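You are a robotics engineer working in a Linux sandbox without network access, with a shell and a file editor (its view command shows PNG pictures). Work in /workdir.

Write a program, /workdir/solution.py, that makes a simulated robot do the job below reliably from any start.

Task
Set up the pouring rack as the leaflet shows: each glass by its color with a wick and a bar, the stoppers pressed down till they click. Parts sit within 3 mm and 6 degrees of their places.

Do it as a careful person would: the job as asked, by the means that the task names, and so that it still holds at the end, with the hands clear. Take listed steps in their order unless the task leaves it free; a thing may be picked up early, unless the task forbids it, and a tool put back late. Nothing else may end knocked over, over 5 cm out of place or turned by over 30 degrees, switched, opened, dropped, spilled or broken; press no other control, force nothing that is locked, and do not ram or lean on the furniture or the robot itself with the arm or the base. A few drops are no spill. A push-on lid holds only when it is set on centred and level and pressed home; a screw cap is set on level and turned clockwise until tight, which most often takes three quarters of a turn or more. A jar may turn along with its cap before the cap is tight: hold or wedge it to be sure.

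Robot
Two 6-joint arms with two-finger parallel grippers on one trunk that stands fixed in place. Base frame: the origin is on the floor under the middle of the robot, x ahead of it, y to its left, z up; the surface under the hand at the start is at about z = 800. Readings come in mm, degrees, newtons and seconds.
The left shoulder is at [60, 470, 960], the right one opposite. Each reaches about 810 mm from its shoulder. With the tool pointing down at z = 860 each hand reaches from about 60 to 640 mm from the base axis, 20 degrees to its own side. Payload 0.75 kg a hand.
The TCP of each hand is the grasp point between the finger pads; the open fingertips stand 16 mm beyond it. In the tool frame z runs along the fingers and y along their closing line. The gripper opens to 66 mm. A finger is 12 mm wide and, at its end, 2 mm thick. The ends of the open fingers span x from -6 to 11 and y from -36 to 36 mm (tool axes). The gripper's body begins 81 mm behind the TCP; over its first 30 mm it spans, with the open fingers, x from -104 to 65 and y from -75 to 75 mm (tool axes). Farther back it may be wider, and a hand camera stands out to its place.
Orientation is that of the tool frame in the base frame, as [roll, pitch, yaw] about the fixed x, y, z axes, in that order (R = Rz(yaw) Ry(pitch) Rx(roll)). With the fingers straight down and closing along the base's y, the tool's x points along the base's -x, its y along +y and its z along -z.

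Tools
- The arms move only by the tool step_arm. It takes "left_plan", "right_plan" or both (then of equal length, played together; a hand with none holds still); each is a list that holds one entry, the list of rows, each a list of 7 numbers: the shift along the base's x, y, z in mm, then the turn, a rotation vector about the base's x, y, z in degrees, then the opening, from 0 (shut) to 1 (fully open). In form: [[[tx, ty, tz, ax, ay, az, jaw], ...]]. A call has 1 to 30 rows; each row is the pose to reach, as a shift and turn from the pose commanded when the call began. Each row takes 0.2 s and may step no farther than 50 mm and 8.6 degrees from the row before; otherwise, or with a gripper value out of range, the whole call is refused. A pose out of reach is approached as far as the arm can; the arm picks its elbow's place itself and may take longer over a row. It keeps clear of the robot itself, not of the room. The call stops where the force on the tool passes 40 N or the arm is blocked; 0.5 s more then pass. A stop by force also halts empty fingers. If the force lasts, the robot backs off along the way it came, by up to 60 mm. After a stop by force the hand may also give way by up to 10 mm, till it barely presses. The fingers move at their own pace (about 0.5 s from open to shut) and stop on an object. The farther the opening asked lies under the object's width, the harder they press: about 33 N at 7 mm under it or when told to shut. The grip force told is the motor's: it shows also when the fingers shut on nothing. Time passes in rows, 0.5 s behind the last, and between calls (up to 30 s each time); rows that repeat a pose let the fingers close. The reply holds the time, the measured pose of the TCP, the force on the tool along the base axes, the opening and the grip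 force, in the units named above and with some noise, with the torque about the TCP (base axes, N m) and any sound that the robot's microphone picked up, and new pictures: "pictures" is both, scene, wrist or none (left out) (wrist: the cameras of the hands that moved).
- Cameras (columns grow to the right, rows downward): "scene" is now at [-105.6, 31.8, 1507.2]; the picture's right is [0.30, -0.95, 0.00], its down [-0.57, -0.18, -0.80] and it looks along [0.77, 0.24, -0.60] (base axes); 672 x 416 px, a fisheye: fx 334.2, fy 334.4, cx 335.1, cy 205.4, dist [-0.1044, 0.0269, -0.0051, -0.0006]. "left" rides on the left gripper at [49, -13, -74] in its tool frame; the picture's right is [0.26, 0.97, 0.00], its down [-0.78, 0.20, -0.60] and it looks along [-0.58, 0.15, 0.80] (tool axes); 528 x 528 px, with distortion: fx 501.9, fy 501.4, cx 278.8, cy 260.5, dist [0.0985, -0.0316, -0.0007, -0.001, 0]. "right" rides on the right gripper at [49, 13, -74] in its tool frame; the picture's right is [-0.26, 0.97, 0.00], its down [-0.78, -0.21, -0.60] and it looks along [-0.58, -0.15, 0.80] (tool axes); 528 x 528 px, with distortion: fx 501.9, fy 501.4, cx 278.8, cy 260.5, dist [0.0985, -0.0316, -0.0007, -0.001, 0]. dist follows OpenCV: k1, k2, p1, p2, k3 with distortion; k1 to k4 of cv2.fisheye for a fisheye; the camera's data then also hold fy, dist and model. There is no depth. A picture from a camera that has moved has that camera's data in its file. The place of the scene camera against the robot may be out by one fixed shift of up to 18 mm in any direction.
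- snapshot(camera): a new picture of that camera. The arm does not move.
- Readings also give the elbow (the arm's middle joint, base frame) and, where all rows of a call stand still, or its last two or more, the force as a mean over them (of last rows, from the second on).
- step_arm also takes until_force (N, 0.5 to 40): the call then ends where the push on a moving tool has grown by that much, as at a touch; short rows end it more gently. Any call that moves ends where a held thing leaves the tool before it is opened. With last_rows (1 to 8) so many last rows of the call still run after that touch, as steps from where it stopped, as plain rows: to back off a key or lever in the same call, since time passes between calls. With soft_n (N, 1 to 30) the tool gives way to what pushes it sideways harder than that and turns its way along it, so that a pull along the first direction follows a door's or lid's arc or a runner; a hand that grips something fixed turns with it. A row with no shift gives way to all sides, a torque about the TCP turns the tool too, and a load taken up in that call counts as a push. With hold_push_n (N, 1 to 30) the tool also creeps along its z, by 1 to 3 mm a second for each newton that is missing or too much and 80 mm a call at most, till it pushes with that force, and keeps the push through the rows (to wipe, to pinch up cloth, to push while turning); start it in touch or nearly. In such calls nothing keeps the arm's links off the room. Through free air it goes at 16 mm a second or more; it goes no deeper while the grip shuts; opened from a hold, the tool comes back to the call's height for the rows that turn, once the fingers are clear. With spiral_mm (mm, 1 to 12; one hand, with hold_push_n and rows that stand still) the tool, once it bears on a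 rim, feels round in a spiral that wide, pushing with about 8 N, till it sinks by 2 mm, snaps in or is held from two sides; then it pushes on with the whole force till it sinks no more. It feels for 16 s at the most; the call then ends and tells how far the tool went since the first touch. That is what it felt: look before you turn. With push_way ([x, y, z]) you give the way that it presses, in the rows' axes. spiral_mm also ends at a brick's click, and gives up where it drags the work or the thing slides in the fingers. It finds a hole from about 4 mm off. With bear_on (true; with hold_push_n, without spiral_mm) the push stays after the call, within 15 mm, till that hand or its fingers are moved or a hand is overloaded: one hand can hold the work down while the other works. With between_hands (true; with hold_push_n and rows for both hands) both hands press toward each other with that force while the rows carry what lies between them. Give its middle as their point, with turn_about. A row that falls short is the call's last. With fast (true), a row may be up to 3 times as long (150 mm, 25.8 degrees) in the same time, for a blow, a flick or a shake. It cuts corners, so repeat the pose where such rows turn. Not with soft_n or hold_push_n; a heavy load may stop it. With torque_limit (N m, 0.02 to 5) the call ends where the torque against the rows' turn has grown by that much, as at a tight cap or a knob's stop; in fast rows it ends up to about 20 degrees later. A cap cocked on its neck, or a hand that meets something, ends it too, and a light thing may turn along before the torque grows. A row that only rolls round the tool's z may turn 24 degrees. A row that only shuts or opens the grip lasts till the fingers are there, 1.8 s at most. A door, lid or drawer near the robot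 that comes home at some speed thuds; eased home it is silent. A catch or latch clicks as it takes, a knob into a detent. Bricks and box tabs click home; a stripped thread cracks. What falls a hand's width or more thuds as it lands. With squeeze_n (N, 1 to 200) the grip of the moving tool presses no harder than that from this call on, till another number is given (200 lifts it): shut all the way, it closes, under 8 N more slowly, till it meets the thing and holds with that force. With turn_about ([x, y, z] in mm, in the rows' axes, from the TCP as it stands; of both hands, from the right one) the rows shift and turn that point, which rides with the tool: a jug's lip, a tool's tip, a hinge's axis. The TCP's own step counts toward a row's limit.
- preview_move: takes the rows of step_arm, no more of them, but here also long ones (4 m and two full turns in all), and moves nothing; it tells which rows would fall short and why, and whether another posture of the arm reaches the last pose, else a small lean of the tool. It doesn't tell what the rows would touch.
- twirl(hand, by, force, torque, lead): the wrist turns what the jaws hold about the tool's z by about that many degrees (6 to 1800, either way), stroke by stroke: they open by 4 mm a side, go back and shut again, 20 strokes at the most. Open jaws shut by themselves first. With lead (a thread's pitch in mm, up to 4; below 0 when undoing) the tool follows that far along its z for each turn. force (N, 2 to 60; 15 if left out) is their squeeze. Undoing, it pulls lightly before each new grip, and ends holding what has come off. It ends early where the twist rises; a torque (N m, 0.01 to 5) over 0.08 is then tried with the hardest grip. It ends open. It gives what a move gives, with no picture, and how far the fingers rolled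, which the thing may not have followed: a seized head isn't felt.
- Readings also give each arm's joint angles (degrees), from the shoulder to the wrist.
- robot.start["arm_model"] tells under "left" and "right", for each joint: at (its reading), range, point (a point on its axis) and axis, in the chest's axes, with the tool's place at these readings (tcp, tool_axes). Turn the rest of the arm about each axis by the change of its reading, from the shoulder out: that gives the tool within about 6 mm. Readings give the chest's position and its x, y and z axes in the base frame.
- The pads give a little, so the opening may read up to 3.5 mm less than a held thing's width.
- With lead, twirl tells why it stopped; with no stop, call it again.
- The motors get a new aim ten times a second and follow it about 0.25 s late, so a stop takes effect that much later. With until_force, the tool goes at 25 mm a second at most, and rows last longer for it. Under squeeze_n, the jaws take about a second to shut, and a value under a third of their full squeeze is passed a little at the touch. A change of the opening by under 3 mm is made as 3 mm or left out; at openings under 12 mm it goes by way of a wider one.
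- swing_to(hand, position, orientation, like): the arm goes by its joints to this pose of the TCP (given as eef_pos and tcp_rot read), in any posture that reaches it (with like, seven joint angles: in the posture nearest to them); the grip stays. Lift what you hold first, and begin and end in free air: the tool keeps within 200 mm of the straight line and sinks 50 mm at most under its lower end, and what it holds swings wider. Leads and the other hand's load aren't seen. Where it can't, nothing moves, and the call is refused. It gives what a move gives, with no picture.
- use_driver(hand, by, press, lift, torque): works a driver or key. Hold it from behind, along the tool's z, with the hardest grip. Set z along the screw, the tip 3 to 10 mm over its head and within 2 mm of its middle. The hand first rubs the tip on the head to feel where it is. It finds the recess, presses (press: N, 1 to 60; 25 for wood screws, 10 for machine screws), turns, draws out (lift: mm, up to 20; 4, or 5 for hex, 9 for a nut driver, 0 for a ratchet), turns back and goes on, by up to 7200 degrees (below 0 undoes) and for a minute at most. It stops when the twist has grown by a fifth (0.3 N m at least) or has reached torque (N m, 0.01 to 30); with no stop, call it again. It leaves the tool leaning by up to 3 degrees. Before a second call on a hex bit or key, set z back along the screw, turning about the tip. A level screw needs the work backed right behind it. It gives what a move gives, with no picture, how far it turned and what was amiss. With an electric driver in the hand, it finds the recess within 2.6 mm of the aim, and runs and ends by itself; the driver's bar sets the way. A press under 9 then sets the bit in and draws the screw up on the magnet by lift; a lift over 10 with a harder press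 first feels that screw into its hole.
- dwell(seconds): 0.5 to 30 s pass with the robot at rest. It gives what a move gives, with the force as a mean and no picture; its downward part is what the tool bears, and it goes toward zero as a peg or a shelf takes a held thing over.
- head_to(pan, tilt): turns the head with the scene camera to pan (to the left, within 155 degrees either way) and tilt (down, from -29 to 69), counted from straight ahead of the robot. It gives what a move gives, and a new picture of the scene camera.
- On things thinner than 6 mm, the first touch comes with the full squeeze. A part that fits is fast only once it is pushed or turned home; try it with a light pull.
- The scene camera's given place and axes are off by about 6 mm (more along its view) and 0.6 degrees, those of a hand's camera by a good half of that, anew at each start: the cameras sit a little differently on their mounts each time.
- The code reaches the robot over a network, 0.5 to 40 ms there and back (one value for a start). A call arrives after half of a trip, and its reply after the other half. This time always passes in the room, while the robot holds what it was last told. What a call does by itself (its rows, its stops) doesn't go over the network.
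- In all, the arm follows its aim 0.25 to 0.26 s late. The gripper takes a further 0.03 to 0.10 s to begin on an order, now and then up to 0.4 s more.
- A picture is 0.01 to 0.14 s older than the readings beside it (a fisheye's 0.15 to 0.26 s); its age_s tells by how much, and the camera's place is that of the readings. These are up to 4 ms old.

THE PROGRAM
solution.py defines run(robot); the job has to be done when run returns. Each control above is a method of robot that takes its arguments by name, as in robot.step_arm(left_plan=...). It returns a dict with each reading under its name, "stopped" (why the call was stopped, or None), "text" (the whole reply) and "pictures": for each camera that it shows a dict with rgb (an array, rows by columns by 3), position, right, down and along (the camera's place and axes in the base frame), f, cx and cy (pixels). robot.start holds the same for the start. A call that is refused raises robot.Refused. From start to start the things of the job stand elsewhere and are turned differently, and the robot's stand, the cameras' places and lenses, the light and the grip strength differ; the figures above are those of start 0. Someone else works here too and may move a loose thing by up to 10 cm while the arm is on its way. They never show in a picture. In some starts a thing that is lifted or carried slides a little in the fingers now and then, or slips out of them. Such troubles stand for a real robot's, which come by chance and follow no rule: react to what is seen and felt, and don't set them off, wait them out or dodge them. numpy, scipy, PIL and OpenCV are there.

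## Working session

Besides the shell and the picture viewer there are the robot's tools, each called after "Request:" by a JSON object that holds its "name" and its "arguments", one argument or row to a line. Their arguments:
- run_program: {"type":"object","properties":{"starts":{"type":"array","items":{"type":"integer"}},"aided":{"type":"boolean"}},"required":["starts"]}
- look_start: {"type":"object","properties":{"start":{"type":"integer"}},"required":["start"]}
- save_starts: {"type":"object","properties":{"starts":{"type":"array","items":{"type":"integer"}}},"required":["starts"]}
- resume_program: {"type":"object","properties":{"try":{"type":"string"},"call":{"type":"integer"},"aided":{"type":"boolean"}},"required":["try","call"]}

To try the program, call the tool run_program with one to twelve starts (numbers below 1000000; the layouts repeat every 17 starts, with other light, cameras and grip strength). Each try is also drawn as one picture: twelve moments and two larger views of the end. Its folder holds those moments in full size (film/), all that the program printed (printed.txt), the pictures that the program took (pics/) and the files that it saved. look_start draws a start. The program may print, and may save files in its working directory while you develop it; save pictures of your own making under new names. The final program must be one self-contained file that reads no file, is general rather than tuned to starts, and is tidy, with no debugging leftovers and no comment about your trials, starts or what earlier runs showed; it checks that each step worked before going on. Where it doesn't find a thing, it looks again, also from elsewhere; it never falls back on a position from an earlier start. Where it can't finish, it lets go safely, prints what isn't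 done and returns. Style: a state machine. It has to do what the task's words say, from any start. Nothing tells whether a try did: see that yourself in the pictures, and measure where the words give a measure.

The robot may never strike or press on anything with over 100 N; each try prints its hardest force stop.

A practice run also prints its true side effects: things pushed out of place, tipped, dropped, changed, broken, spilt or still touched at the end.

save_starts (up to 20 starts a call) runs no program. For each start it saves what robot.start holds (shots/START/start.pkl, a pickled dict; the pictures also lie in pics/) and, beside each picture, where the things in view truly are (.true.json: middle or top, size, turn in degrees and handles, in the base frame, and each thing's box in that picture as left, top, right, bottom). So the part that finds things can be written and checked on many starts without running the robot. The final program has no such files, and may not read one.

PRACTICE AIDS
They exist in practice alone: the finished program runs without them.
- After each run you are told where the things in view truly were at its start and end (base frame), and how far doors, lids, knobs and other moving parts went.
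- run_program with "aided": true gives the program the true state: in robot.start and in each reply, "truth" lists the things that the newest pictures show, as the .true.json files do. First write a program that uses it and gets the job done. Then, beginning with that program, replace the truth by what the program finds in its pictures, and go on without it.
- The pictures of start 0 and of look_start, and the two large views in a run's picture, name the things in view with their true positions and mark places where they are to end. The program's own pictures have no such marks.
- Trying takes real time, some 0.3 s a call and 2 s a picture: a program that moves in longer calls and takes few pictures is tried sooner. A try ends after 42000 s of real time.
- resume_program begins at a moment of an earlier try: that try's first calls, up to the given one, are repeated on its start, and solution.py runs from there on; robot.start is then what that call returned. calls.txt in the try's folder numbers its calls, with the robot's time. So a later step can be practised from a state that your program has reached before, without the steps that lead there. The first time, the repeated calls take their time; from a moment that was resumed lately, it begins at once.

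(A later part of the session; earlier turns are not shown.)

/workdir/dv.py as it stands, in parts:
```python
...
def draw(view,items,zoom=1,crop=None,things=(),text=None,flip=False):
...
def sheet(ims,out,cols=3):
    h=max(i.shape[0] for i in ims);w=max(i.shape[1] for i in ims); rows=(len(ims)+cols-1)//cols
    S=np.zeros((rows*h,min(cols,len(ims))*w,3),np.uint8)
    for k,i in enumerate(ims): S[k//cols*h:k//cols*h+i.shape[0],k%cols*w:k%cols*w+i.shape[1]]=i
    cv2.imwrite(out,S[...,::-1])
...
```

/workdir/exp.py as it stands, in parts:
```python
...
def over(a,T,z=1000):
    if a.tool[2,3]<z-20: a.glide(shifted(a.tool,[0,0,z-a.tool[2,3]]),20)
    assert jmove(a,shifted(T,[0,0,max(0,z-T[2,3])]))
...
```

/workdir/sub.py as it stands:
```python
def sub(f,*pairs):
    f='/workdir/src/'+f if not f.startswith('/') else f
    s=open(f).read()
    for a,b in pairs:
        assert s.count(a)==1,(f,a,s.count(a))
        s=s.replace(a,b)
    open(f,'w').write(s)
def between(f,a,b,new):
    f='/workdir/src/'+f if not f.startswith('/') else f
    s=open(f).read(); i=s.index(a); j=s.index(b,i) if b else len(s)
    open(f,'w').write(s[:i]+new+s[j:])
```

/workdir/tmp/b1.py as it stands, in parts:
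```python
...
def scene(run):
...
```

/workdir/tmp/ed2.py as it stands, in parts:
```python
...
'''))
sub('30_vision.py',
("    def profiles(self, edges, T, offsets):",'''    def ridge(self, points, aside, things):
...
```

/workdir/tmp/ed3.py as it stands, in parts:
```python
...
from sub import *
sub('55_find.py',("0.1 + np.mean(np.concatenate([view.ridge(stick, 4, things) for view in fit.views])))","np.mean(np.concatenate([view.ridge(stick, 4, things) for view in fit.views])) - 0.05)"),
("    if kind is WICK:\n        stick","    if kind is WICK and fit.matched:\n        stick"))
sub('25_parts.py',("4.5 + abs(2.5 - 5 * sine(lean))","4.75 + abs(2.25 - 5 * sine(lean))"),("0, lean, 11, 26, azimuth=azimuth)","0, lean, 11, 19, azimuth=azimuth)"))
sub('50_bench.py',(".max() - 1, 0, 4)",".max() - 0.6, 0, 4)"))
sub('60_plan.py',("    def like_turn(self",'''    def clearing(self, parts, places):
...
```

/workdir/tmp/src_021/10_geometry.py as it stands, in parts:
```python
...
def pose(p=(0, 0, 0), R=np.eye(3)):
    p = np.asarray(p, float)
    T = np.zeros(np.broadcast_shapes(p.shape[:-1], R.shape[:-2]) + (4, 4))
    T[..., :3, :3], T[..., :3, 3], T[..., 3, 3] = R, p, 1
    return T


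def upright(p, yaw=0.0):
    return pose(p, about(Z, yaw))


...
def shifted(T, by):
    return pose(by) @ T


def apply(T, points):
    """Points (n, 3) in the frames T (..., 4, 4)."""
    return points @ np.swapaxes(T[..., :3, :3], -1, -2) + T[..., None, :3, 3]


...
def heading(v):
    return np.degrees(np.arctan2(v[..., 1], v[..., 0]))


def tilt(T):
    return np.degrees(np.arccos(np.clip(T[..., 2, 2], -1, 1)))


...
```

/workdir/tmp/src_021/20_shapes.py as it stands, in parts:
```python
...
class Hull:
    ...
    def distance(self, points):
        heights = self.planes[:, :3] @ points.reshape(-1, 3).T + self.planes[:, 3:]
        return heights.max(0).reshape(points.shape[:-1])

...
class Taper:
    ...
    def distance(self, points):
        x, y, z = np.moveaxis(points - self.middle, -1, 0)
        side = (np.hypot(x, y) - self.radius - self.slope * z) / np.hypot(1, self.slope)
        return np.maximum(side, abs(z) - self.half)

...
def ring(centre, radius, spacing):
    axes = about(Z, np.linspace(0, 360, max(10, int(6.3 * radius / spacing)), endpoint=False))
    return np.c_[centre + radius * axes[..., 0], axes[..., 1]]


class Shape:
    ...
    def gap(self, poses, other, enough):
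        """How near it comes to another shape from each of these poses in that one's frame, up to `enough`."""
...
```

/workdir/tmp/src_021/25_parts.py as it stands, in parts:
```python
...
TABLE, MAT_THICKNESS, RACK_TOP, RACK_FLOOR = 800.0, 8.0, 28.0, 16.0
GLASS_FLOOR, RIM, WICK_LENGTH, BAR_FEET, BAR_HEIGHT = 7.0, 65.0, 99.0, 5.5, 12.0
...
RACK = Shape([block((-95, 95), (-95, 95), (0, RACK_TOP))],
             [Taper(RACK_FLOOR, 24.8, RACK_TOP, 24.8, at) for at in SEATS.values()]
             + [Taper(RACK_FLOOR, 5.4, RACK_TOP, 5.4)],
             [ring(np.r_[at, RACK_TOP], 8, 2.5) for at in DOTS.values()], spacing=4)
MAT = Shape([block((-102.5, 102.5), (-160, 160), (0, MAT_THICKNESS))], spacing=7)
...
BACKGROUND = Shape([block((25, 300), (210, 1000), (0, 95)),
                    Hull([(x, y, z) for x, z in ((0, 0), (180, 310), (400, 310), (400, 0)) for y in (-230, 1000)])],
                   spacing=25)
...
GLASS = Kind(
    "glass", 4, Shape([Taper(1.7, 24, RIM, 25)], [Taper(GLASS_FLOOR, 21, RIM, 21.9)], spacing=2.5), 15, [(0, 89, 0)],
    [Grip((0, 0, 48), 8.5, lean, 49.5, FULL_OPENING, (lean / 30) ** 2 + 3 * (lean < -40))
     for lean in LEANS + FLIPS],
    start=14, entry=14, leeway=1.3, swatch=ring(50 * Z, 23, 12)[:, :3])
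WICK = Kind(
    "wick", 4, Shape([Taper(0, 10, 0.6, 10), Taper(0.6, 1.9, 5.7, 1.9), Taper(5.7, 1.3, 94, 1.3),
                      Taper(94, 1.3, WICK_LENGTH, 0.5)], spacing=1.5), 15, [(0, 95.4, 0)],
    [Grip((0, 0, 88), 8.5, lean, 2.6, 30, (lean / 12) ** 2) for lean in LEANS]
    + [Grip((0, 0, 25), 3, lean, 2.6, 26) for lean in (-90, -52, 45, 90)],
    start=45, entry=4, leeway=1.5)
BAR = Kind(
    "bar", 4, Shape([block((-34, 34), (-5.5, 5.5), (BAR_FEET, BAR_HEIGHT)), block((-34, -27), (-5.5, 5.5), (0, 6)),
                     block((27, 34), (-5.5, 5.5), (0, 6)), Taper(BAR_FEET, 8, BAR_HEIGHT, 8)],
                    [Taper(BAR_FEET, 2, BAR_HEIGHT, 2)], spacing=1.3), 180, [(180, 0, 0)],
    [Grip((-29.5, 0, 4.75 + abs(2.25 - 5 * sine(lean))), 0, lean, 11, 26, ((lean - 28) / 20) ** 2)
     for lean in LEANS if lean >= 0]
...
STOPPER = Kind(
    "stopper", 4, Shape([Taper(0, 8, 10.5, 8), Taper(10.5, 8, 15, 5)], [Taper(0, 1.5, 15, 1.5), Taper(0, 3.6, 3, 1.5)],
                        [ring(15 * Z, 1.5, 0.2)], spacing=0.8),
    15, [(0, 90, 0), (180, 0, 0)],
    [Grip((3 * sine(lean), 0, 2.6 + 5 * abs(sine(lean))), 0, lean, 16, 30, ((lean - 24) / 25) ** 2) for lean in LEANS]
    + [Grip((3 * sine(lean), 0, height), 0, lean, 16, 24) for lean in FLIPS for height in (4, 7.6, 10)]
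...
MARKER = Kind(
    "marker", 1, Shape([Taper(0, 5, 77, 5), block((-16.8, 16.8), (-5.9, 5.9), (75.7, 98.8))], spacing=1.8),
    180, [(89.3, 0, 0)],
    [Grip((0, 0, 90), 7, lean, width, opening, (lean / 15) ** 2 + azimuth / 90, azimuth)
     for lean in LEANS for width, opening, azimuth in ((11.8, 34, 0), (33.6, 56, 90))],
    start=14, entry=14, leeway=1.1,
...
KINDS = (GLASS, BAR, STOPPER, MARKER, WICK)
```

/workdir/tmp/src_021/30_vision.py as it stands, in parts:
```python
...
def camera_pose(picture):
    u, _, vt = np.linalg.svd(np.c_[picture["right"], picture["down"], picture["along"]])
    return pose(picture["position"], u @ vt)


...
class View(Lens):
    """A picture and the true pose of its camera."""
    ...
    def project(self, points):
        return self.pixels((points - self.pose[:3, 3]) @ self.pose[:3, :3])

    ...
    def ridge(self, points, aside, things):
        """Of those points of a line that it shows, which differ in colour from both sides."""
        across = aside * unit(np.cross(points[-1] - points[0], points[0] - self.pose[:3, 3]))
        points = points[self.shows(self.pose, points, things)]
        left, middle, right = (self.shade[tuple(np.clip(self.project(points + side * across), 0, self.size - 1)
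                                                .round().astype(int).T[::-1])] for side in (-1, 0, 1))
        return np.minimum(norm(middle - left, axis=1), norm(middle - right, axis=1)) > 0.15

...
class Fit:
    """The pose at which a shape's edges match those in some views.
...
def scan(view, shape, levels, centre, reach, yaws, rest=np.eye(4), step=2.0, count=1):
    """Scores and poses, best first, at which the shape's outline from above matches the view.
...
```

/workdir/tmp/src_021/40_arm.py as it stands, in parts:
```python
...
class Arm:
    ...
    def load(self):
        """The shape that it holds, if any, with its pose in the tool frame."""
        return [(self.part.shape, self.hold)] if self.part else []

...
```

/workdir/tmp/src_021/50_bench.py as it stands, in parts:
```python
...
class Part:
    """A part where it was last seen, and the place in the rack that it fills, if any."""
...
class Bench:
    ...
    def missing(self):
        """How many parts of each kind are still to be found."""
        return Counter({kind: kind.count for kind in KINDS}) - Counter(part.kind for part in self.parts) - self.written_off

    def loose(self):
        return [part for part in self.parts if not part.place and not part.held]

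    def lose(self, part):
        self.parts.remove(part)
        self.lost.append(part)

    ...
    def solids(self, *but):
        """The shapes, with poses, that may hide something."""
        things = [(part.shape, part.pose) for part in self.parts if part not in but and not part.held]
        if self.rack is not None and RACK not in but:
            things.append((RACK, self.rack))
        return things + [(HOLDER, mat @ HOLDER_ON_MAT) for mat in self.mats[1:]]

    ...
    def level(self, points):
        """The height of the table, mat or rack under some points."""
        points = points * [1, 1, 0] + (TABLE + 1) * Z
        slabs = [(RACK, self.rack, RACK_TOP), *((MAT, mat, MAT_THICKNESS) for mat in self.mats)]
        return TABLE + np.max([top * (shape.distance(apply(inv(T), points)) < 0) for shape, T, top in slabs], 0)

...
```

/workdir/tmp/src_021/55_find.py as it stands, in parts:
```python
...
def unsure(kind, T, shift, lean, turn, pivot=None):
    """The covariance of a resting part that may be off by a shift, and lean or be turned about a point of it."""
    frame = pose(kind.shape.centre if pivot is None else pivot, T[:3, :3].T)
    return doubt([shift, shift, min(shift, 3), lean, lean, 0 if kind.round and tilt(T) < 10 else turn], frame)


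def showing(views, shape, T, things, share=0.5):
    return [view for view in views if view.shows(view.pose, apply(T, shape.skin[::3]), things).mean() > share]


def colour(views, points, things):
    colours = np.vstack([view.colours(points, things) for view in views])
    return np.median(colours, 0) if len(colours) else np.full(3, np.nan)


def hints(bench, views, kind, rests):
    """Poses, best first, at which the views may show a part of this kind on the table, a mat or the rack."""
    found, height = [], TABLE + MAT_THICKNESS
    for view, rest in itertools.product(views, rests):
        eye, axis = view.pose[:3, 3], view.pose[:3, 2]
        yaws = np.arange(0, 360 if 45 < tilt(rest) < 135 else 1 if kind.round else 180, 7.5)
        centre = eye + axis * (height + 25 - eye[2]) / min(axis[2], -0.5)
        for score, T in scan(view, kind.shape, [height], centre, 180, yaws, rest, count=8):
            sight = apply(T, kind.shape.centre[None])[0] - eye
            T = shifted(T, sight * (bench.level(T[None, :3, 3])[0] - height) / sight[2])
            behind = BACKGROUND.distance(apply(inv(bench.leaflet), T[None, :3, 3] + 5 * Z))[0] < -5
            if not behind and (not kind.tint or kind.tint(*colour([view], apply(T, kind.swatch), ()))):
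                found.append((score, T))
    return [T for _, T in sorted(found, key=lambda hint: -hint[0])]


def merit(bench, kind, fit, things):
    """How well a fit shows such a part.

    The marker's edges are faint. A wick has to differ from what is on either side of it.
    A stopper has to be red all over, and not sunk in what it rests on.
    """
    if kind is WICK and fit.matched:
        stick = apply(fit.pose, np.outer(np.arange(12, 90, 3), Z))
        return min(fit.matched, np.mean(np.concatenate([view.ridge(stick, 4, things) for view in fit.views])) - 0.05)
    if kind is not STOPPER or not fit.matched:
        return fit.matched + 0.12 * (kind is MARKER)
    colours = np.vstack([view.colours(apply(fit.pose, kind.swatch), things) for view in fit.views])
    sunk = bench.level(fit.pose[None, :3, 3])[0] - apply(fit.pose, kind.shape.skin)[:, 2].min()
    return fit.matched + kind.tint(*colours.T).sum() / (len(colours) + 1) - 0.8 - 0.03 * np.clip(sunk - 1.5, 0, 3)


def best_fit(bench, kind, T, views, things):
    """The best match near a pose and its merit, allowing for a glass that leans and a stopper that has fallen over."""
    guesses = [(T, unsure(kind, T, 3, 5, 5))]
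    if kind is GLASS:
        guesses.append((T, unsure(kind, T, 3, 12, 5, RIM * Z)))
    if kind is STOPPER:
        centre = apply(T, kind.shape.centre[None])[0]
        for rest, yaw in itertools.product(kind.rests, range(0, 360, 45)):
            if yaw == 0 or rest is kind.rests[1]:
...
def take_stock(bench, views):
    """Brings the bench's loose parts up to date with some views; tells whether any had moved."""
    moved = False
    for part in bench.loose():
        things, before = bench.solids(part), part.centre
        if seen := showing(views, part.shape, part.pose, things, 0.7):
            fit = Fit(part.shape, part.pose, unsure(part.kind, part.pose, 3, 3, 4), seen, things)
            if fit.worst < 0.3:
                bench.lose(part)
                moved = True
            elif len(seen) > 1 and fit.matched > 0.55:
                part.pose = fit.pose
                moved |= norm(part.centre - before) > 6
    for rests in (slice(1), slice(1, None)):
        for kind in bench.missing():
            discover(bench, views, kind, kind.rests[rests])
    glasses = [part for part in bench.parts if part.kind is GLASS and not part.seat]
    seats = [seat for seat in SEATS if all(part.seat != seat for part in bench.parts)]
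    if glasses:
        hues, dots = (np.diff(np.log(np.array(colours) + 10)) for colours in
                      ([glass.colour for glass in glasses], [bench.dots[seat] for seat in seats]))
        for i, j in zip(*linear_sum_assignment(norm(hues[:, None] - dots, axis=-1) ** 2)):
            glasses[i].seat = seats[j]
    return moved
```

View /workdir/tmp/a.png

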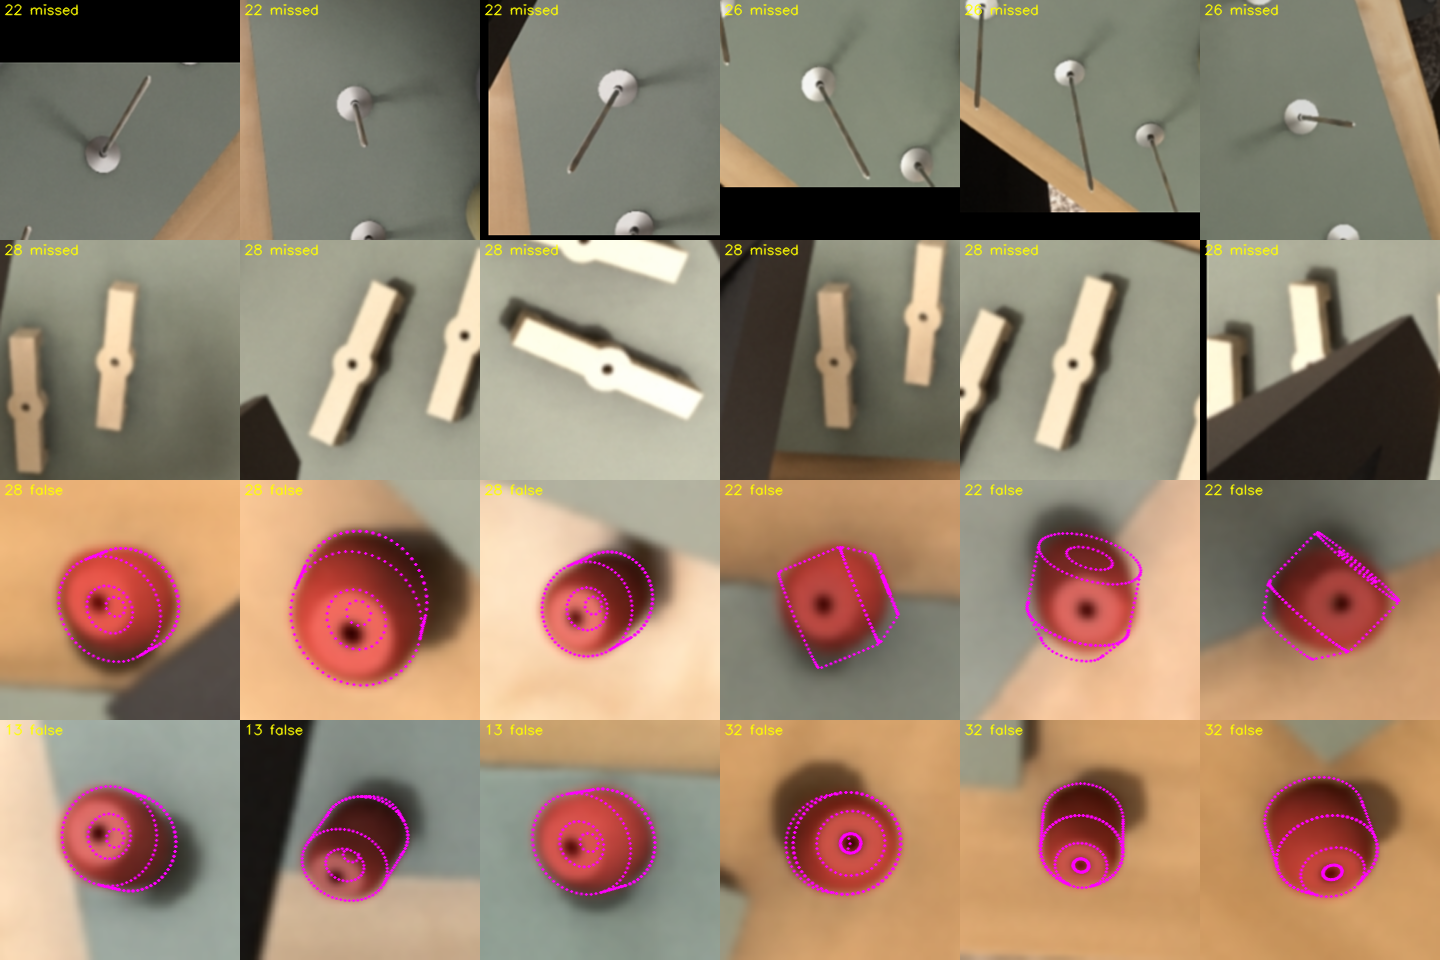

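```bash
cd /workdir && export OMP_NUM_THREADS=1 OPENBLAS_NUM_THREADS=1; cat > tmp/b3.py <<'E'
from b1 import *
def one(tok):
    run,k=tok.split(':'); b,views,truth=scene(run); kind=KIND[k]; out=[tok+str([(x[1].round().tolist(),x[2]) for x in truth if x[0]==k])]; _bf=lib.best_fit
    def bf(bench,kd,T0,seen,things):
        T,sure=_bf(bench,kd,T0,seen,things)
        if kd is kind and len(out)<10: out.append(f'  {T0[:3,3]} t{tilt(T0):.0f} y{heading(T0[:3,0]):.0f} -> {T[:3,3]} t{tilt(T):.0f} y{heading(T[:3,0]):.0f} v{len(seen)} {sure:.2f}')
        return T,sure
    lib.best_fit=bf; take_stock(b,views); lib.best_fit=_bf
    return '\n'.join(out)
if __name__=='__main__':
    with Pool(2) as P: print('\n'.join(P.map(one,sys.argv[1:],1)))
E
python3 tmp/b3.py 021_start22:wick 021_start26:wick 021_start28:bar 021_start28:stopper 021_start22:stopper 019_start13:stopper
```

```text
021_start22:wick[([387.0, 438.0, 857.0], 0), ([392.0, 360.0, 857.0], 0), ([396.0, 282.0, 857.0], 0), ([400.0, 204.0, 857.0], 0)]
  [ 383. -296.  808.] t0 y0 -> [ 384. -294.  808.] t2 y-0 v5 0.21
  [348. -90. 800.] t0 y0 -> [347. -90. 801.] t8 y-0 v2 0.25
  [ 394. -382.  808.] t0 y0 -> [ 395. -381.  807.] t6 y-0 v3 0.10
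  [ 353. -216.  808.] t0 y0 -> [ 354. -215.  806.] t8 y0 v3 0.24
  [461. -49. 828.] t0 y0 -> [462. -51. 830.] t10 y0 v2 0.12
  [396. 282. 808.] t0 y0 -> [396. 282. 809.] t0 y-0 v4 0.85
  [616. 262. 800.] t0 y0 -> [616. 262. 795.] t7 y-0 v3 0.16
  [463. 112. 828.] t0 y0 -> [465. 110. 831.] t6 y-0 v2 0.22
  [387. 438. 808.] t0 y0 -> [387. 438. 808.] t1 y0 v4 0.64
021_start26:wick[([357.0, 339.0, 857.0], 0), ([358.0, 261.0, 857.0], 0), ([359.0, 183.0, 857.0], 0), ([360.0, 105.0, 857.0], 0)]
  [ 356. -274.  808.] t0 y0 -> [ 356. -274.  808.] t4 y-0 v3 0.15
  [ 394. -372.  808.] t0 y0 -> [ 395. -373.  807.] t5 y-0 v4 0.14
  [ 402. -296.  808.] t0 y0 -> [ 402. -297.  806.] t7 y0 v3 0.13
  [437.   4. 828.] t0 y0 -> [440.   1. 830.] t8 y0 v3 0.13
  [ 444. -158.  828.] t0 y0 -> [ 446. -158.  827.] t3 y-0 v4 0.13
  [ 349. -161.  828.] t0 y0 -> [ 348. -160.  828.] t6 y0 v3 0.05
  [359. 184. 808.] t0 y0 -> [358. 183. 809.] t0 y-0 v7 0.83
  [355. 339. 808.] t0 y0 -> [356. 339. 810.] t1 y-0 v3 0.94
  [ 337. -528.  800.] t0 y0 -> [ 340. -529.  809.] t6 y-0 v3 0.09
021_start28:bar[([474.0, -197.0, 814.0], 0), ([448.0, -275.0, 814.0], 0), ([473.0, -317.0, 814.0], 0), ([471.0, -377.0, 814.0], 0)]
  [ 474. -320.  800.] t0 y0 -> [ 474. -318.  800.] t9 y-2 v4 0.47
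  [ 469. -375.  808.] t0 y0 -> [ 469. -375.  808.] t2 y-1 v4 0.75
  [ 449. -277.  800.] t0 y172 -> [ 447. -277.  802.] t5 y172 v5 0.45
  [ 478. -197.  800.] t0 y0 -> [ 472. -196.  809.] t1 y-1 v5 0.80
  [ 488. -106.  800.] t0 y90 -> [ 488. -103.  793.] t2 y87 v3 0.45
  [ 556. -422.  800.] t0 y90 -> [ 556. -418.  801.] t4 y90 v3 0.41
  [495.  23. 800.] t0 y90 -> [494.  19. 798.] t8 y89 v3 0.47
  [ 452. -134.  800.] t0 y0 -> [ 454. -133.  805.] t11 y-2 v4 0.50
  [ 556. -452.  800.] t0 y90 -> [ 556. -450.  801.] t5 y90 v3 0.40
021_start28:stopper[([335.0, -219.0, 815.0], 0), ([311.0, -314.0, 807.0], 0), ([407.0, -384.0, 815.0], 0), ([308.0, -475.0, 807.0], 0)]
  [ 334. -220.  800.] t0 y0 -> [ 332. -218.  807.] t3 y0 v3 0.92
  [ 403. -382.  808.] t0 y0 -> [ 404. -384.  810.] t3 y-0 v4 0.75
  [ 316. -319.  800.] t0 y0 -> [ 309. -313.  813.] t175 y20 v4 0.83
  [ 304. -473.  800.] t0 y0 -> [ 306. -473.  800.] t2 y-0 v4 0.89
021_start22:stopper[([346.0, -90.0, 807.0], 0), ([383.0, -293.0, 815.0], 0), ([393.0, -380.0, 815.0], 0), ([352.0, -215.0, 815.0], 0)]
  [ 382. -292.  808.] t0 y0 -> [ 383. -293.  808.] t1 y-0 v6 1.04
  [ 352. -217.  800.] t0 y0 -> [ 355. -220.  816.] t99 y-53 v6 0.68
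  [346. -90. 800.] t0 y0 -> [345. -89. 800.] t1 y0 v3 1.08
  [ 394. -380.  808.] t0 y0 -> [ 393. -379.  808.] t1 y-0 v3 1.06
019_start13:stopper[([302.0, -173.0, 815.0], 0), ([276.0, -330.0, 815.0], 0), ([252.0, -400.0, 807.0], 90), ([300.0, -440.0, 815.0], 0)]
  [ 303. -174.  808.] t0 y0 -> [ 303. -173.  809.] t0 y-0 v5 1.06
  [ 284. -339.  808.] t0 y0 -> [ 278. -330.  820.] t178 y-12 v5 0.90
  [ 301. -439.  808.] t0 y0 -> [ 302. -440.  808.] t1 y-0 v4 1.09
  [ 255. -399.  800.] t0 y0 -> [ 263. -399.  808.] t87 y-153 v4 0.81
```

```bash
cd /workdir && export OMP_NUM_THREADS=1 OPENBLAS_NUM_THREADS=1; cat > tmp/b4.py <<'E'
from b1 import *
ims=[]
for run in sys.argv[1:]:
    L=load(run); i=max(i for i,x in enumerate(L) if x[3]=='survey'); B=L[i][2]['bench']
    j=max(i for i,x in enumerate(L) if x[3]=='overview'); B0=L[j][2]['bench']
    print(run[-2:],*[f"{T[:3,3]} y{heading(T[:3,0]):.1f} d{(T-T0)[:3,3]}" for T,T0 in zip(B['mats'],B0['mats'])],'leaf',B['leaflet'][:2,3],'dist %.0f'%norm((B['mats'][0]-B['mats'][1])[:3,3]))
    if run[-2:] in('28','22'):
        p=L[j][2]['pictures']['scene']; v=View(p,camera_pose(p)); ims.append(draw(v,[(MAT,T) for T in B0['mats']]+[(RACK,B0['rack'])]))
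sheet(ims,'/workdir/tmp/a.png',2)
print({x['name'] for l in L for x in l[2].get('truth',[])})
E
python3 tmp/b4.py 021_start{19,20,22,24,25,26,27,28,29,31,32,33} 019_start{1,13,2,4,6,7}
```

```text
19 [369. 321. 799.] y6.0 d[-1. -1. -1.] [ 363. -285.  800.] y3.6 d[ 2. -4. -0.] leaf [ 500. -247.] dist 606
20 [385. 323. 799.] y2.5 d[ 0. -3. -1.] [ 388. -258.  800.] y0.0 d[ 1. -2. -0.] leaf [ 518. -227.] dist 582
22 [443. 324. 799.] y3.3 d[-1. -0. -1.] [ 451. -284.  799.] y-2.4 d[-0. -1. -1.] leaf [ 576. -228.] dist 607
24 [432. 218. 800.] y6.2 d[-0.  0. -0.] [ 440. -405.  800.] y-0.3 d[-0. -4. -0.] leaf [ 570. -373.] dist 623
25 [378. 269. 799.] y-4.2 d[ 1. -2. -1.] [ 374. -315.  800.] y2.6 d[ 1. -3. -0.] leaf [ 518. -282.] dist 584
26 [407. 223. 800.] y1.0 d[ 1.  0. -0.] [ 427. -360.  799.] y0.2 d[ 0. -2. -1.] leaf [ 558. -328.] dist 583
27 [407. 306. 799.] y-4.7 d[ 1.  0. -1.] [ 417. -305.  800.] y-0.3 d[ 2. -2. -0.] leaf [ 555. -275.] dist 612
28 [413. 250. 800.] y4.3 d[ 2.  1. -0.] [ 425. -322.  801.] y-1.5 d[ 1. -0.  1.] leaf [ 556. -283.] dist 572
29 [436. 260. 799.] y4.3 d[ 0. -0. -1.] [ 450. -326.  799.] y0.6 d[-0.  0. -1.] leaf [ 580. -310.] dist 587
31 [409. 272. 799.] y0.8 d[ 1.  1. -1.] [ 437. -313.  799.] y-0.7 d[ 1. -1. -1.] leaf [ 571. -280.] dist 585
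32 [415. 267. 800.] y1.1 d[ 1. -0. -0.] [ 438. -324.  799.] y0.5 d[-1.  1. -1.] leaf [ 571. -291.] dist 591
33 [373. 209. 800.] y3.7 d[-3. -2. -0.] [ 357. -373.  800.] y-0.9 d[ 3. -3. -0.] leaf [ 506. -364.] dist 583
t1 [358. 189. 799.] y0.4 d[ 1.  0. -1.] [ 365. -389.  799.] y-1.0 d[-1.  3. -1.] leaf [ 503. -351.] dist 578
13 [353. 256. 799.] y0.9 d[-0.  0. -1.] [ 369. -317.  800.] y-0.7 d[ 1.  0. -0.] leaf [ 509. -291.] dist 574
t2 [392. 316. 800.] y6.4 d[-3. -1. -0.] [ 391. -290.  799.] y3.9 d[ 2. -3. -1.] leaf [ 524. -253.] dist 607
t4 [421. 149. 799.] y3.0 d[ 1. -1. -1.] [ 439. -432.  799.] y0.1 d[-1.  1. -1.] leaf [ 584. -403.] dist 581
t6 [412. 229. 800.] y2.1 d[-0. -1.  0.] [ 426. -354.  799.] y-1.0 d[ 1. -3. -1.] leaf [ 566. -331.] dist 582
t7 [418. 193. 800.] y5.4 d[ 1. -1.  0.] [ 418. -429.  799.] y-0.9 d[ 1. -0. -1.] leaf [ 548. -399.] dist 622
{'paper creaser', 'wick stopper', 'pink votive glass', 'votive wick', 'rubber stamp', 'teal votive glass', 'gift tag', 'open ink pad', 'scent marker', 'purple votive glass', 'pouring rack', 'glass board', 'leaflet', 'yellow votive glass', 'bar board', 'self-inking stamp', 'wick bar'}
```

View /workdir/tmp/a.png

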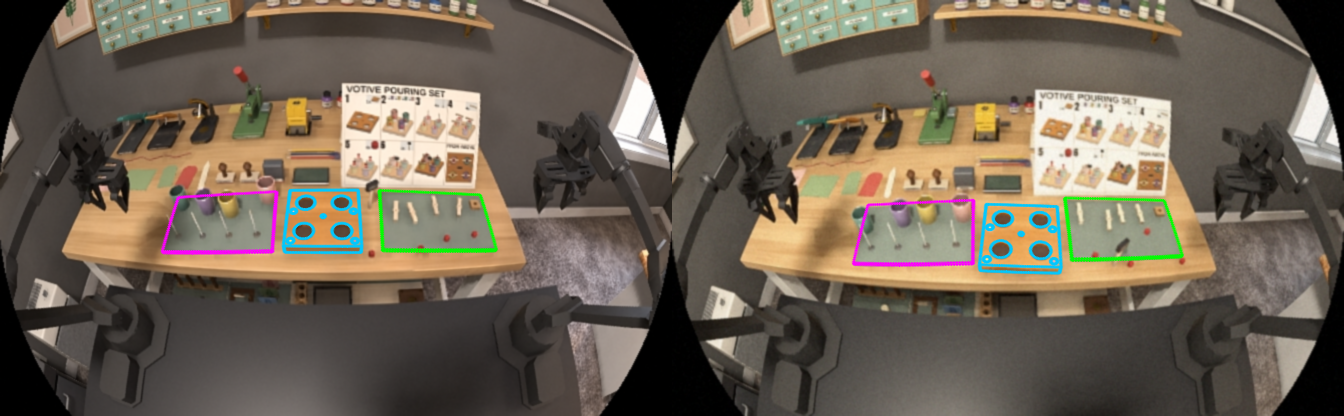

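```bash
cd /workdir && export OMP_NUM_THREADS=1 OPENBLAS_NUM_THREADS=1; cat sub.py; python3 - <<'E'
from sub import *
sub('50_bench.py',("points = points * [1, 1, 0] + (TABLE + 1) * Z","points = points * [1, 1, 0] + (TABLE + 4) * Z"))
sub('30_vision.py',('''which differ in colour from both sides."""''','''which differ in colour from what lies on both sides."""'''),
("        return np.minimum(norm(middle - left, axis=1), norm(middle - right, axis=1)) > 0.15",
 "        contrast = np.minimum(norm(middle - left, axis=1), norm(middle - right, axis=1))\n        return contrast > np.maximum(0.15, 1.5 * norm(left - right, axis=1))"))
between('55_find.py','def hints(','    glasses = [part','''def hints(bench, views, kind, rests):
    """Poses, best first, at which the views may show a part of this kind on the table, a mat or the rack."""
    found, height = [], TABLE + MAT_THICKNESS
    for view, rest in itertools.product(views, rests):
        eye, axis = view.pose[:3, 3], view.pose[:3, 2]
        yaws = np.arange(0, 360 if 45 < tilt(rest) < 135 else 1 if kind.round else 180, 7.5)
        centre = eye + axis * (height + 25 - eye[2]) / min(axis[2], -0.5)
        for score, T in scan(view, kind.shape, [height], centre, 180, yaws, rest, count=8):
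            sight = apply(T, kind.shape.centre[None])[0] - eye
            for level in set(bench.level(ring(T[:3, 3], 8, 5)[:, :3])):
                at = shifted(T, sight * (level - height) / sight[2])
                behind = BACKGROUND.distance(apply(inv(bench.leaflet), at[None, :3, 3] + 5 * Z))[0] < -5
                if not behind and (not kind.tint or kind.tint(*colour([view], apply(at, kind.swatch), ()))):
                    found.append((score, at))
    return [T for _, T in sorted(found, key=lambda hint: -hint[0])]


def merit(bench, kind, fit, things):
    """How well a fit shows such a part.

    A wick has to differ from what is on either side of it. A stopper has to be red all over, and
    not sunk in what it rests on. The marker's edges are faint, but its stick is redder than its plate.
    """
    if not fit.matched or kind in (GLASS, BAR):
        return fit.matched
    stick = apply(fit.pose, np.outer(np.arange(12, 90, 3), Z))
    if kind is WICK:
        ridge = np.concatenate([view.ridge(stick, 4, things) for view in fit.views])
        return min(fit.matched, ridge.sum() / (len(ridge) + 3) + 0.05)
    swatch = apply(fit.pose, kind.swatch)
    if kind is MARKER:
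        wood, plate = (colour(fit.views, points, things) + 5 for points in (stick[:12], swatch))
        return fit.matched + 0.12 - 0.25 * (wood[0] / wood[2] < 1.1 * plate[0] / plate[2])
    colours = np.vstack([view.colours(swatch, things) for view in fit.views])
    sunk = bench.level(fit.pose[None, :3, 3])[0] - apply(fit.pose, kind.shape.skin)[:, 2].min()
    red = kind.tint(*colours.T).sum() / (len(colours) + 1)
    return fit.matched + red - 0.85 - 0.03 * np.clip(sunk - 1.5, 0, 3) - 0.08 * (tilt(fit.pose) > 135)


def best_fit(bench, kind, T, views, things):
    """The best match near a pose and its merit, allowing for a glass that leans and a stopper that has fallen over."""
    for _ in range(1 + (kind is STOPPER)):
        guesses = [(T, unsure(kind, T, 3, 5, 5))]
        if kind is GLASS:
            guesses.append((T, unsure(kind, T, 3, 12, 5, RIM * Z)))
        if kind is STOPPER:
            centre = apply(T, kind.shape.centre[None])[0]
            for rest, yaw in itertools.product(kind.rests, range(0, 360, 45)):
                if yaw == 0 or rest is kind.rests[1]:
                    guess = upright(centre - 7.7 * Z, yaw) @ rest
                    guesses.append((guess, unsure(kind, guess, 3, 3, 15)))
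        fits = [Fit(kind.shape, guess, prior, views, things) for guess, prior in guesses]
        T = max(fits, key=lambda fit: merit(bench, kind, fit, things)).pose
    fit = Fit(kind.shape, T, unsure(kind, T, 1.5, 3, 5), views, things)
    return fit.pose, merit(bench, kind, fit, things) * (len(showing(views, kind.shape, fit.pose, things)) > 1)


def discover(bench, views, kind, rests):
    """Adds to the bench such missing parts of a kind as the views show: clear ones at once, then the best of the rest."""
    tried, doubtful = [], []

    def vacant(T, overlap):
        return all(kind.shape.gap(inv(where) @ T[None], shape, 5)[0] > -overlap
                   and norm(apply(where, shape.centre[None]) - apply(T, kind.shape.centre[None])) > 13
                   for shape, where in bench.solids())

    def accept(T):
        if bench.missing()[kind] and vacant(T, 3.5):
            part = Part(kind, T)
            part.colour = colour(views, apply(T, kind.swatch), bench.solids()) if kind is GLASS else None
            bench.parts.append(part)

    for T in [part.pose for part in bench.lost if part.kind is kind] + hints(bench, views, kind, rests):
        if not bench.missing()[kind] or len(tried) > 40:
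            break
        if any(norm((T - other)[:3, 3]) < 7 and T[:3, 2] @ other[:3, 2] > 0.9 for other in tried):
            continue
        if vacant(T, 6) and len(seen := showing(views, kind.shape, T, bench.solids())) > 1:
            tried.append(T)
            T, sure = best_fit(bench, kind, T, seen, bench.solids())
            if sure > 0.76:
                accept(T)
            elif sure > 0.62:
                doubtful.append((sure, T))
    for _, T in sorted(doubtful, key=lambda pair: -pair[0]):
        accept(T)


def take_stock(bench, views, fallen=False):
    """Brings the bench's loose parts up to date with some views; tells whether any had moved.

    Stoppers may always have fallen over, other parts once they are lost or if `fallen` says so.
    """
    moved = False
    for part in bench.loose():
        things, before = bench.solids(part), part.pose
        if seen := showing(views, part.shape, before, things, 0.7):
            fit = Fit(part.shape, before, unsure(part.kind, before, 3, 3, 4), seen, things)
            if fit.worst < 0.3 or fit.matched < 0.5 and len(seen) > 1 and part.kind is not MARKER:
                bench.lose(part)
                moved = True
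            elif len(seen) > 1:
                part.pose = fit.pose
                moved |= norm(apply(fit.pose - before, part.shape.centre[None])) > 6
    for kind in bench.missing():
        discover(bench, views, kind, kind.rests[:1])
    for kind in bench.missing():
        if fallen or kind is STOPPER or any(part.kind is kind for part in bench.lost):
            discover(bench, views, kind, kind.rests[1:])
''')
E
python3 build.py rec.py dev.py; time python3 tmp/b1.py 021_start{19,20,22,24,25,26,27,28,29,31,32,33} 019_start{1,13,2,4,6,7} 2>&1 | tail -22
```

```text
def sub(f,*pairs):
    f='/workdir/src/'+f if not f.startswith('/') else f
    s=open(f).read()
    for a,b in pairs:
        assert s.count(a)==1,(f,a,s.count(a))
        s=s.replace(a,b)
    open(f,'w').write(s)
def between(f,a,b,new):
    f='/workdir/src/'+f if not f.startswith('/') else f
    s=open(f).read(); i=s.index(a); j=s.index(b,i) if b else len(s)
    open(f,'w').write(s[:i]+new+s[j:])
1_start19 19v 21s | g 0.87 0.00 | b 0.84 0.00 | s 1.05 0.00 | m 1.00 0.00 | w 0.81 0.18
1_start20 17v 19s | g 0.91 0.00 | b 0.77 0.00 | s 0.76 0.00 | m 0.94 0.00 | w 0.89 0.13
1_start22 17v 32s | g 0.83 0.00 | b 0.75 0.68 | s 0.99 0.00 | m 0.99 0.00 | w 0.78 0.41 MISS2
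1_start24 17v 20s | g 0.83 0.00 | b 0.81 0.00 | s 0.81 0.00 | m 1.02 0.00 | w 0.88 0.15
1_start25 19v 24s | g 0.86 0.00 | b 0.84 0.00 | s 1.03 0.00 | m 1.03 0.00 | w 0.82 0.13
1_start26 17v 26s | g 0.90 0.00 | b 0.76 0.00 | s 0.91 0.00 | m 0.96 0.00 | w 0.85 0.46 MISS1
1_start27 18v 20s | g 0.87 0.00 | b 0.81 0.00 | s 0.81 0.00 | m 0.99 0.02 | w 0.77 0.16
1_start28 17v 38s | g 0.82 0.00 | b 0.67 0.55 | s 0.70 0.00 | m 0.84 0.37 | w 0.78 0.16
1_start29 18v 26s | g 0.88 0.00 | b 0.80 0.00 | s 0.85 0.00 | m 1.02 0.00 | w 0.74 0.34
1_start31 18v 30s | g 0.90 0.00 | b 0.80 0.00 | s 1.00 0.00 | m 1.01 0.00 | w 0.70 0.44
1_start32 16v 46s | g 0.82 0.00 | b 0.75 0.70 | s 0.75 1.02 FALSE[ 327. -498.  808.]t1v3 MISS1 | m 0.91 0.00 | w 0.73 0.21
1_start33 17v 33s | g 0.89 0.00 | b 0.83 0.00 | s 1.00 0.00 | m 0.00 0.55 MISS1 | w 0.75 0.41
9_start1 18v 37s | g 0.88 0.00 | b 0.74 0.52 | s 0.90 0.00 | m 0.92 0.00 | w 0.85 0.50 MISS1
9_start13 18v 37s | g 0.87 0.00 | b 0.81 0.00 | s 0.75 0.66 | m 0.86 0.00 | w 0.84 0.32 MISS1
9_start2 19v 37s | g 0.81 0.00 | b 0.64 0.66 | s 0.79 0.00 | m 0.93 0.00 | w 0.63 0.34
9_start4 17v 22s | g 0.78 0.00 | b 0.76 0.00 | s 0.83 0.00 | m 0.99 0.00 | w 0.87 0.13
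9_start6 18v 31s | g 0.87 0.00 | b 0.74 0.58 | s 0.84 0.00 | m 0.91 0.00 | w 0.79 0.20
9_start7 18v 20s | g 0.80 0.00 | b 0.81 0.00 | s 0.83 0.00 | m 1.00 0.00 | w 0.82 0.10
real	4m35.514s
user	8m46.491s
sys	0m2.223s
```

```bash
cd /workdir && export OMP_NUM_THREADS=1 OPENBLAS_NUM_THREADS=1; cat > tmp/b5.py <<'E'
from b1 import *
def one(tok):
    run,k=tok.split(':'); b,views,truth=scene(run); kind=KIND[k]; out=[tok]
    for kd in KINDS[:KINDS.index(kind)]: discover(b,views,kd,kd.rests[:1])
    H=hints(b,views,kind,kind.rests[:1]); things=b.solids(); ims=[]
    for _,c,_ in [x for x in truth if x[0]==k]:
        idx=[i for i,T in enumerate(H) if norm(T[:2,3]-c[:2])<8]
        s=f'  {c} hints {idx[:4]} of {len(H)}'
        if idx:
            T=H[idx[0]]; seen=showing(views,kind.shape,T,things); T,sure=best_fit(b,kind,T,seen,things)
            fit=Fit(kind.shape,T,unsure(kind,T,1.5,3,5),seen,things); stick=apply(fit.pose,np.outer(np.arange(12,90,3),Z))
            s+=f' v{len(seen)} sure {sure:.2f} m {fit.matched:.2f} t{tilt(T):.0f} ridge {[round(float(v.ridge(stick,4,things).mean()),1) for v in seen]}'
            if sure<0.7: ims+=[draw(v,[(kind.shape,T)],crop=(v.project(T[:3,3]+50*Z),80),things=things,zoom=1.5,text=run[-2:]) for v in seen[:3]]
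        out.append(s)
    return '\n'.join(out),ims
if __name__=='__main__':
    with Pool(2) as P: R=P.map(one,sys.argv[1:],1)
    print('\n'.join(r[0] for r in R)); sheet(sum([r[1] for r in R],[]),'/workdir/tmp/a.png',6)
E
python3 tmp/b5.py 021_start22:wick 021_start26:wick 019_start1:wick 019_start13:wick 019_start2:wick 021_start31:wick 2>&1 | grep -v Warn
```

```text
  s+=f' v{len(seen)} sure {sure:.2f} m {fit.matched:.2f} t{tilt(T):.0f} ridge {[round(float(v.ridge(stick,4,things).mean()),1) for v in seen]}'
  ret = ret.dtype.type(ret / rcount)
021_start22:wick
  [387. 438. 857.] hints [22, 33, 72, 134] of 141 v4 sure 0.52 m 0.90 t1 ridge [0.3, 0.0, 1.0, 1.0]
  [392. 360. 857.] hints [50, 59, 83, 90] of 141 v4 sure 0.78 m 0.78 t0 ridge [0.7, 0.5, 1.0, 1.0]
  [396. 282. 857.] hints [14, 24] of 141 v4 sure 0.85 m 0.85 t0 ridge [1.0, 0.7, 0.8, 1.0]
  [400. 204. 857.] hints [43, 120] of 141 v3 sure 0.61 m 0.76 t0 ridge [0.9, 0.0, 1.0]
021_start26:wick
  [357. 339. 857.] hints [16, 37] of 144 v3 sure 0.94 m 0.94 t1 ridge [1.0, 1.0, 0.9]
  [358. 261. 857.] hints [36, 39, 53, 68] of 144 v5 sure 0.91 m 0.90 t0 ridge [0.9, 1.0, 1.0, 0.9, 1.0]
  [359. 183. 857.] hints [14, 31, 40] of 144 v7 sure 0.85 m 0.89 t0 ridge [1.0, 1.0, 1.0, 0.4, 1.0, 1.0, 0.7]
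  [360. 105. 857.] hints [34, 92, 106] of 144 v5 sure 0.55 m 0.85 t0 ridge [1.0, 0.0, nan, 0.7, 0.5]
019_start1:wick
  [307. 306. 857.] hints [24] of 154 v4 sure 0.87 m 0.86 t0 ridge [1.0, 0.8, 0.5, 1.0]
  [307. 228. 857.] hints [42, 64] of 154 v4 sure 0.85 m 0.85 t0 ridge [0.8, 1.0, 0.7, 1.0]
  [308. 150. 857.] hints [10, 26, 34, 147] of 154 v5 sure 0.95 m 0.95 t0 ridge [1.0, 1.0, 1.0, 1.0, 0.8]
  [309.  72. 857.] hints [35] of 154 v4 sure 0.56 m 0.84 t1 ridge [1.0, 0.0, 0.7, 0.8]
019_start13:wick
  [304. 372. 857.] hints [30, 34, 151] of 155 v4 sure 0.84 m 0.84 t1 ridge [0.8, 0.6, 1.0, 1.0]
  [304. 294. 857.] hints [33, 47, 57, 101] of 155 v5 sure 0.91 m 0.91 t0 ridge [1.0, 1.0, 0.9, 1.0, 1.0]
  [306. 216. 857.] hints [32, 36, 55] of 155 v4 sure 0.89 m 0.88 t0 ridge [1.0, 1.0, 1.0, 0.8]
  [307. 138. 857.] hints [20, 116] of 155 v4 sure 0.60 m 0.87 t0 ridge [0.6, 0.7, 0.0, 1.0]
019_start2:wick
  [334. 427. 857.] hints [32, 118] of 158 v4 sure 0.69 m 0.84 t0 ridge [0.5, 0.5, 0.6, 1.0]
  [341. 350. 857.] hints [33, 91, 149] of 158 v4 sure 0.85 m 0.85 t0 ridge [1.0, 0.9, 0.8, 1.0]
  [349. 272. 857.] hints [37, 43, 48, 131] of 158 v4 sure 0.63 m 0.86 t0 ridge [1.0, 0.3, 0.2, 0.7]
  [357. 195. 857.] hints [55, 56, 144] of 158 v5 sure 0.78 m 0.78 t0 ridge [1.0, 1.0, 0.1, 0.7, 1.0]
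021_start31:wick
  [359. 387. 857.] hints [24, 26] of 155 v3 sure 0.87 m 0.87 t0 ridge [0.8, 1.0, 1.0]
  [360. 309. 857.] hints [31, 39, 95, 99] of 155 v5 sure 0.88 m 0.88 t0 ridge [1.0, 0.7, 1.0, 1.0, 0.8]
  [361. 231. 857.] hints [16, 33, 38, 133] of 155 v5 sure 0.88 m 0.89 t0 ridge [1.0, 0.4, 1.0, 0.3, 1.0]
  [362. 153. 857.] hints [10, 42, 116] of 155 v4 sure 0.70 m 0.94 t1 ridge [0.7, 1.0, 0.0, 1.0]
```

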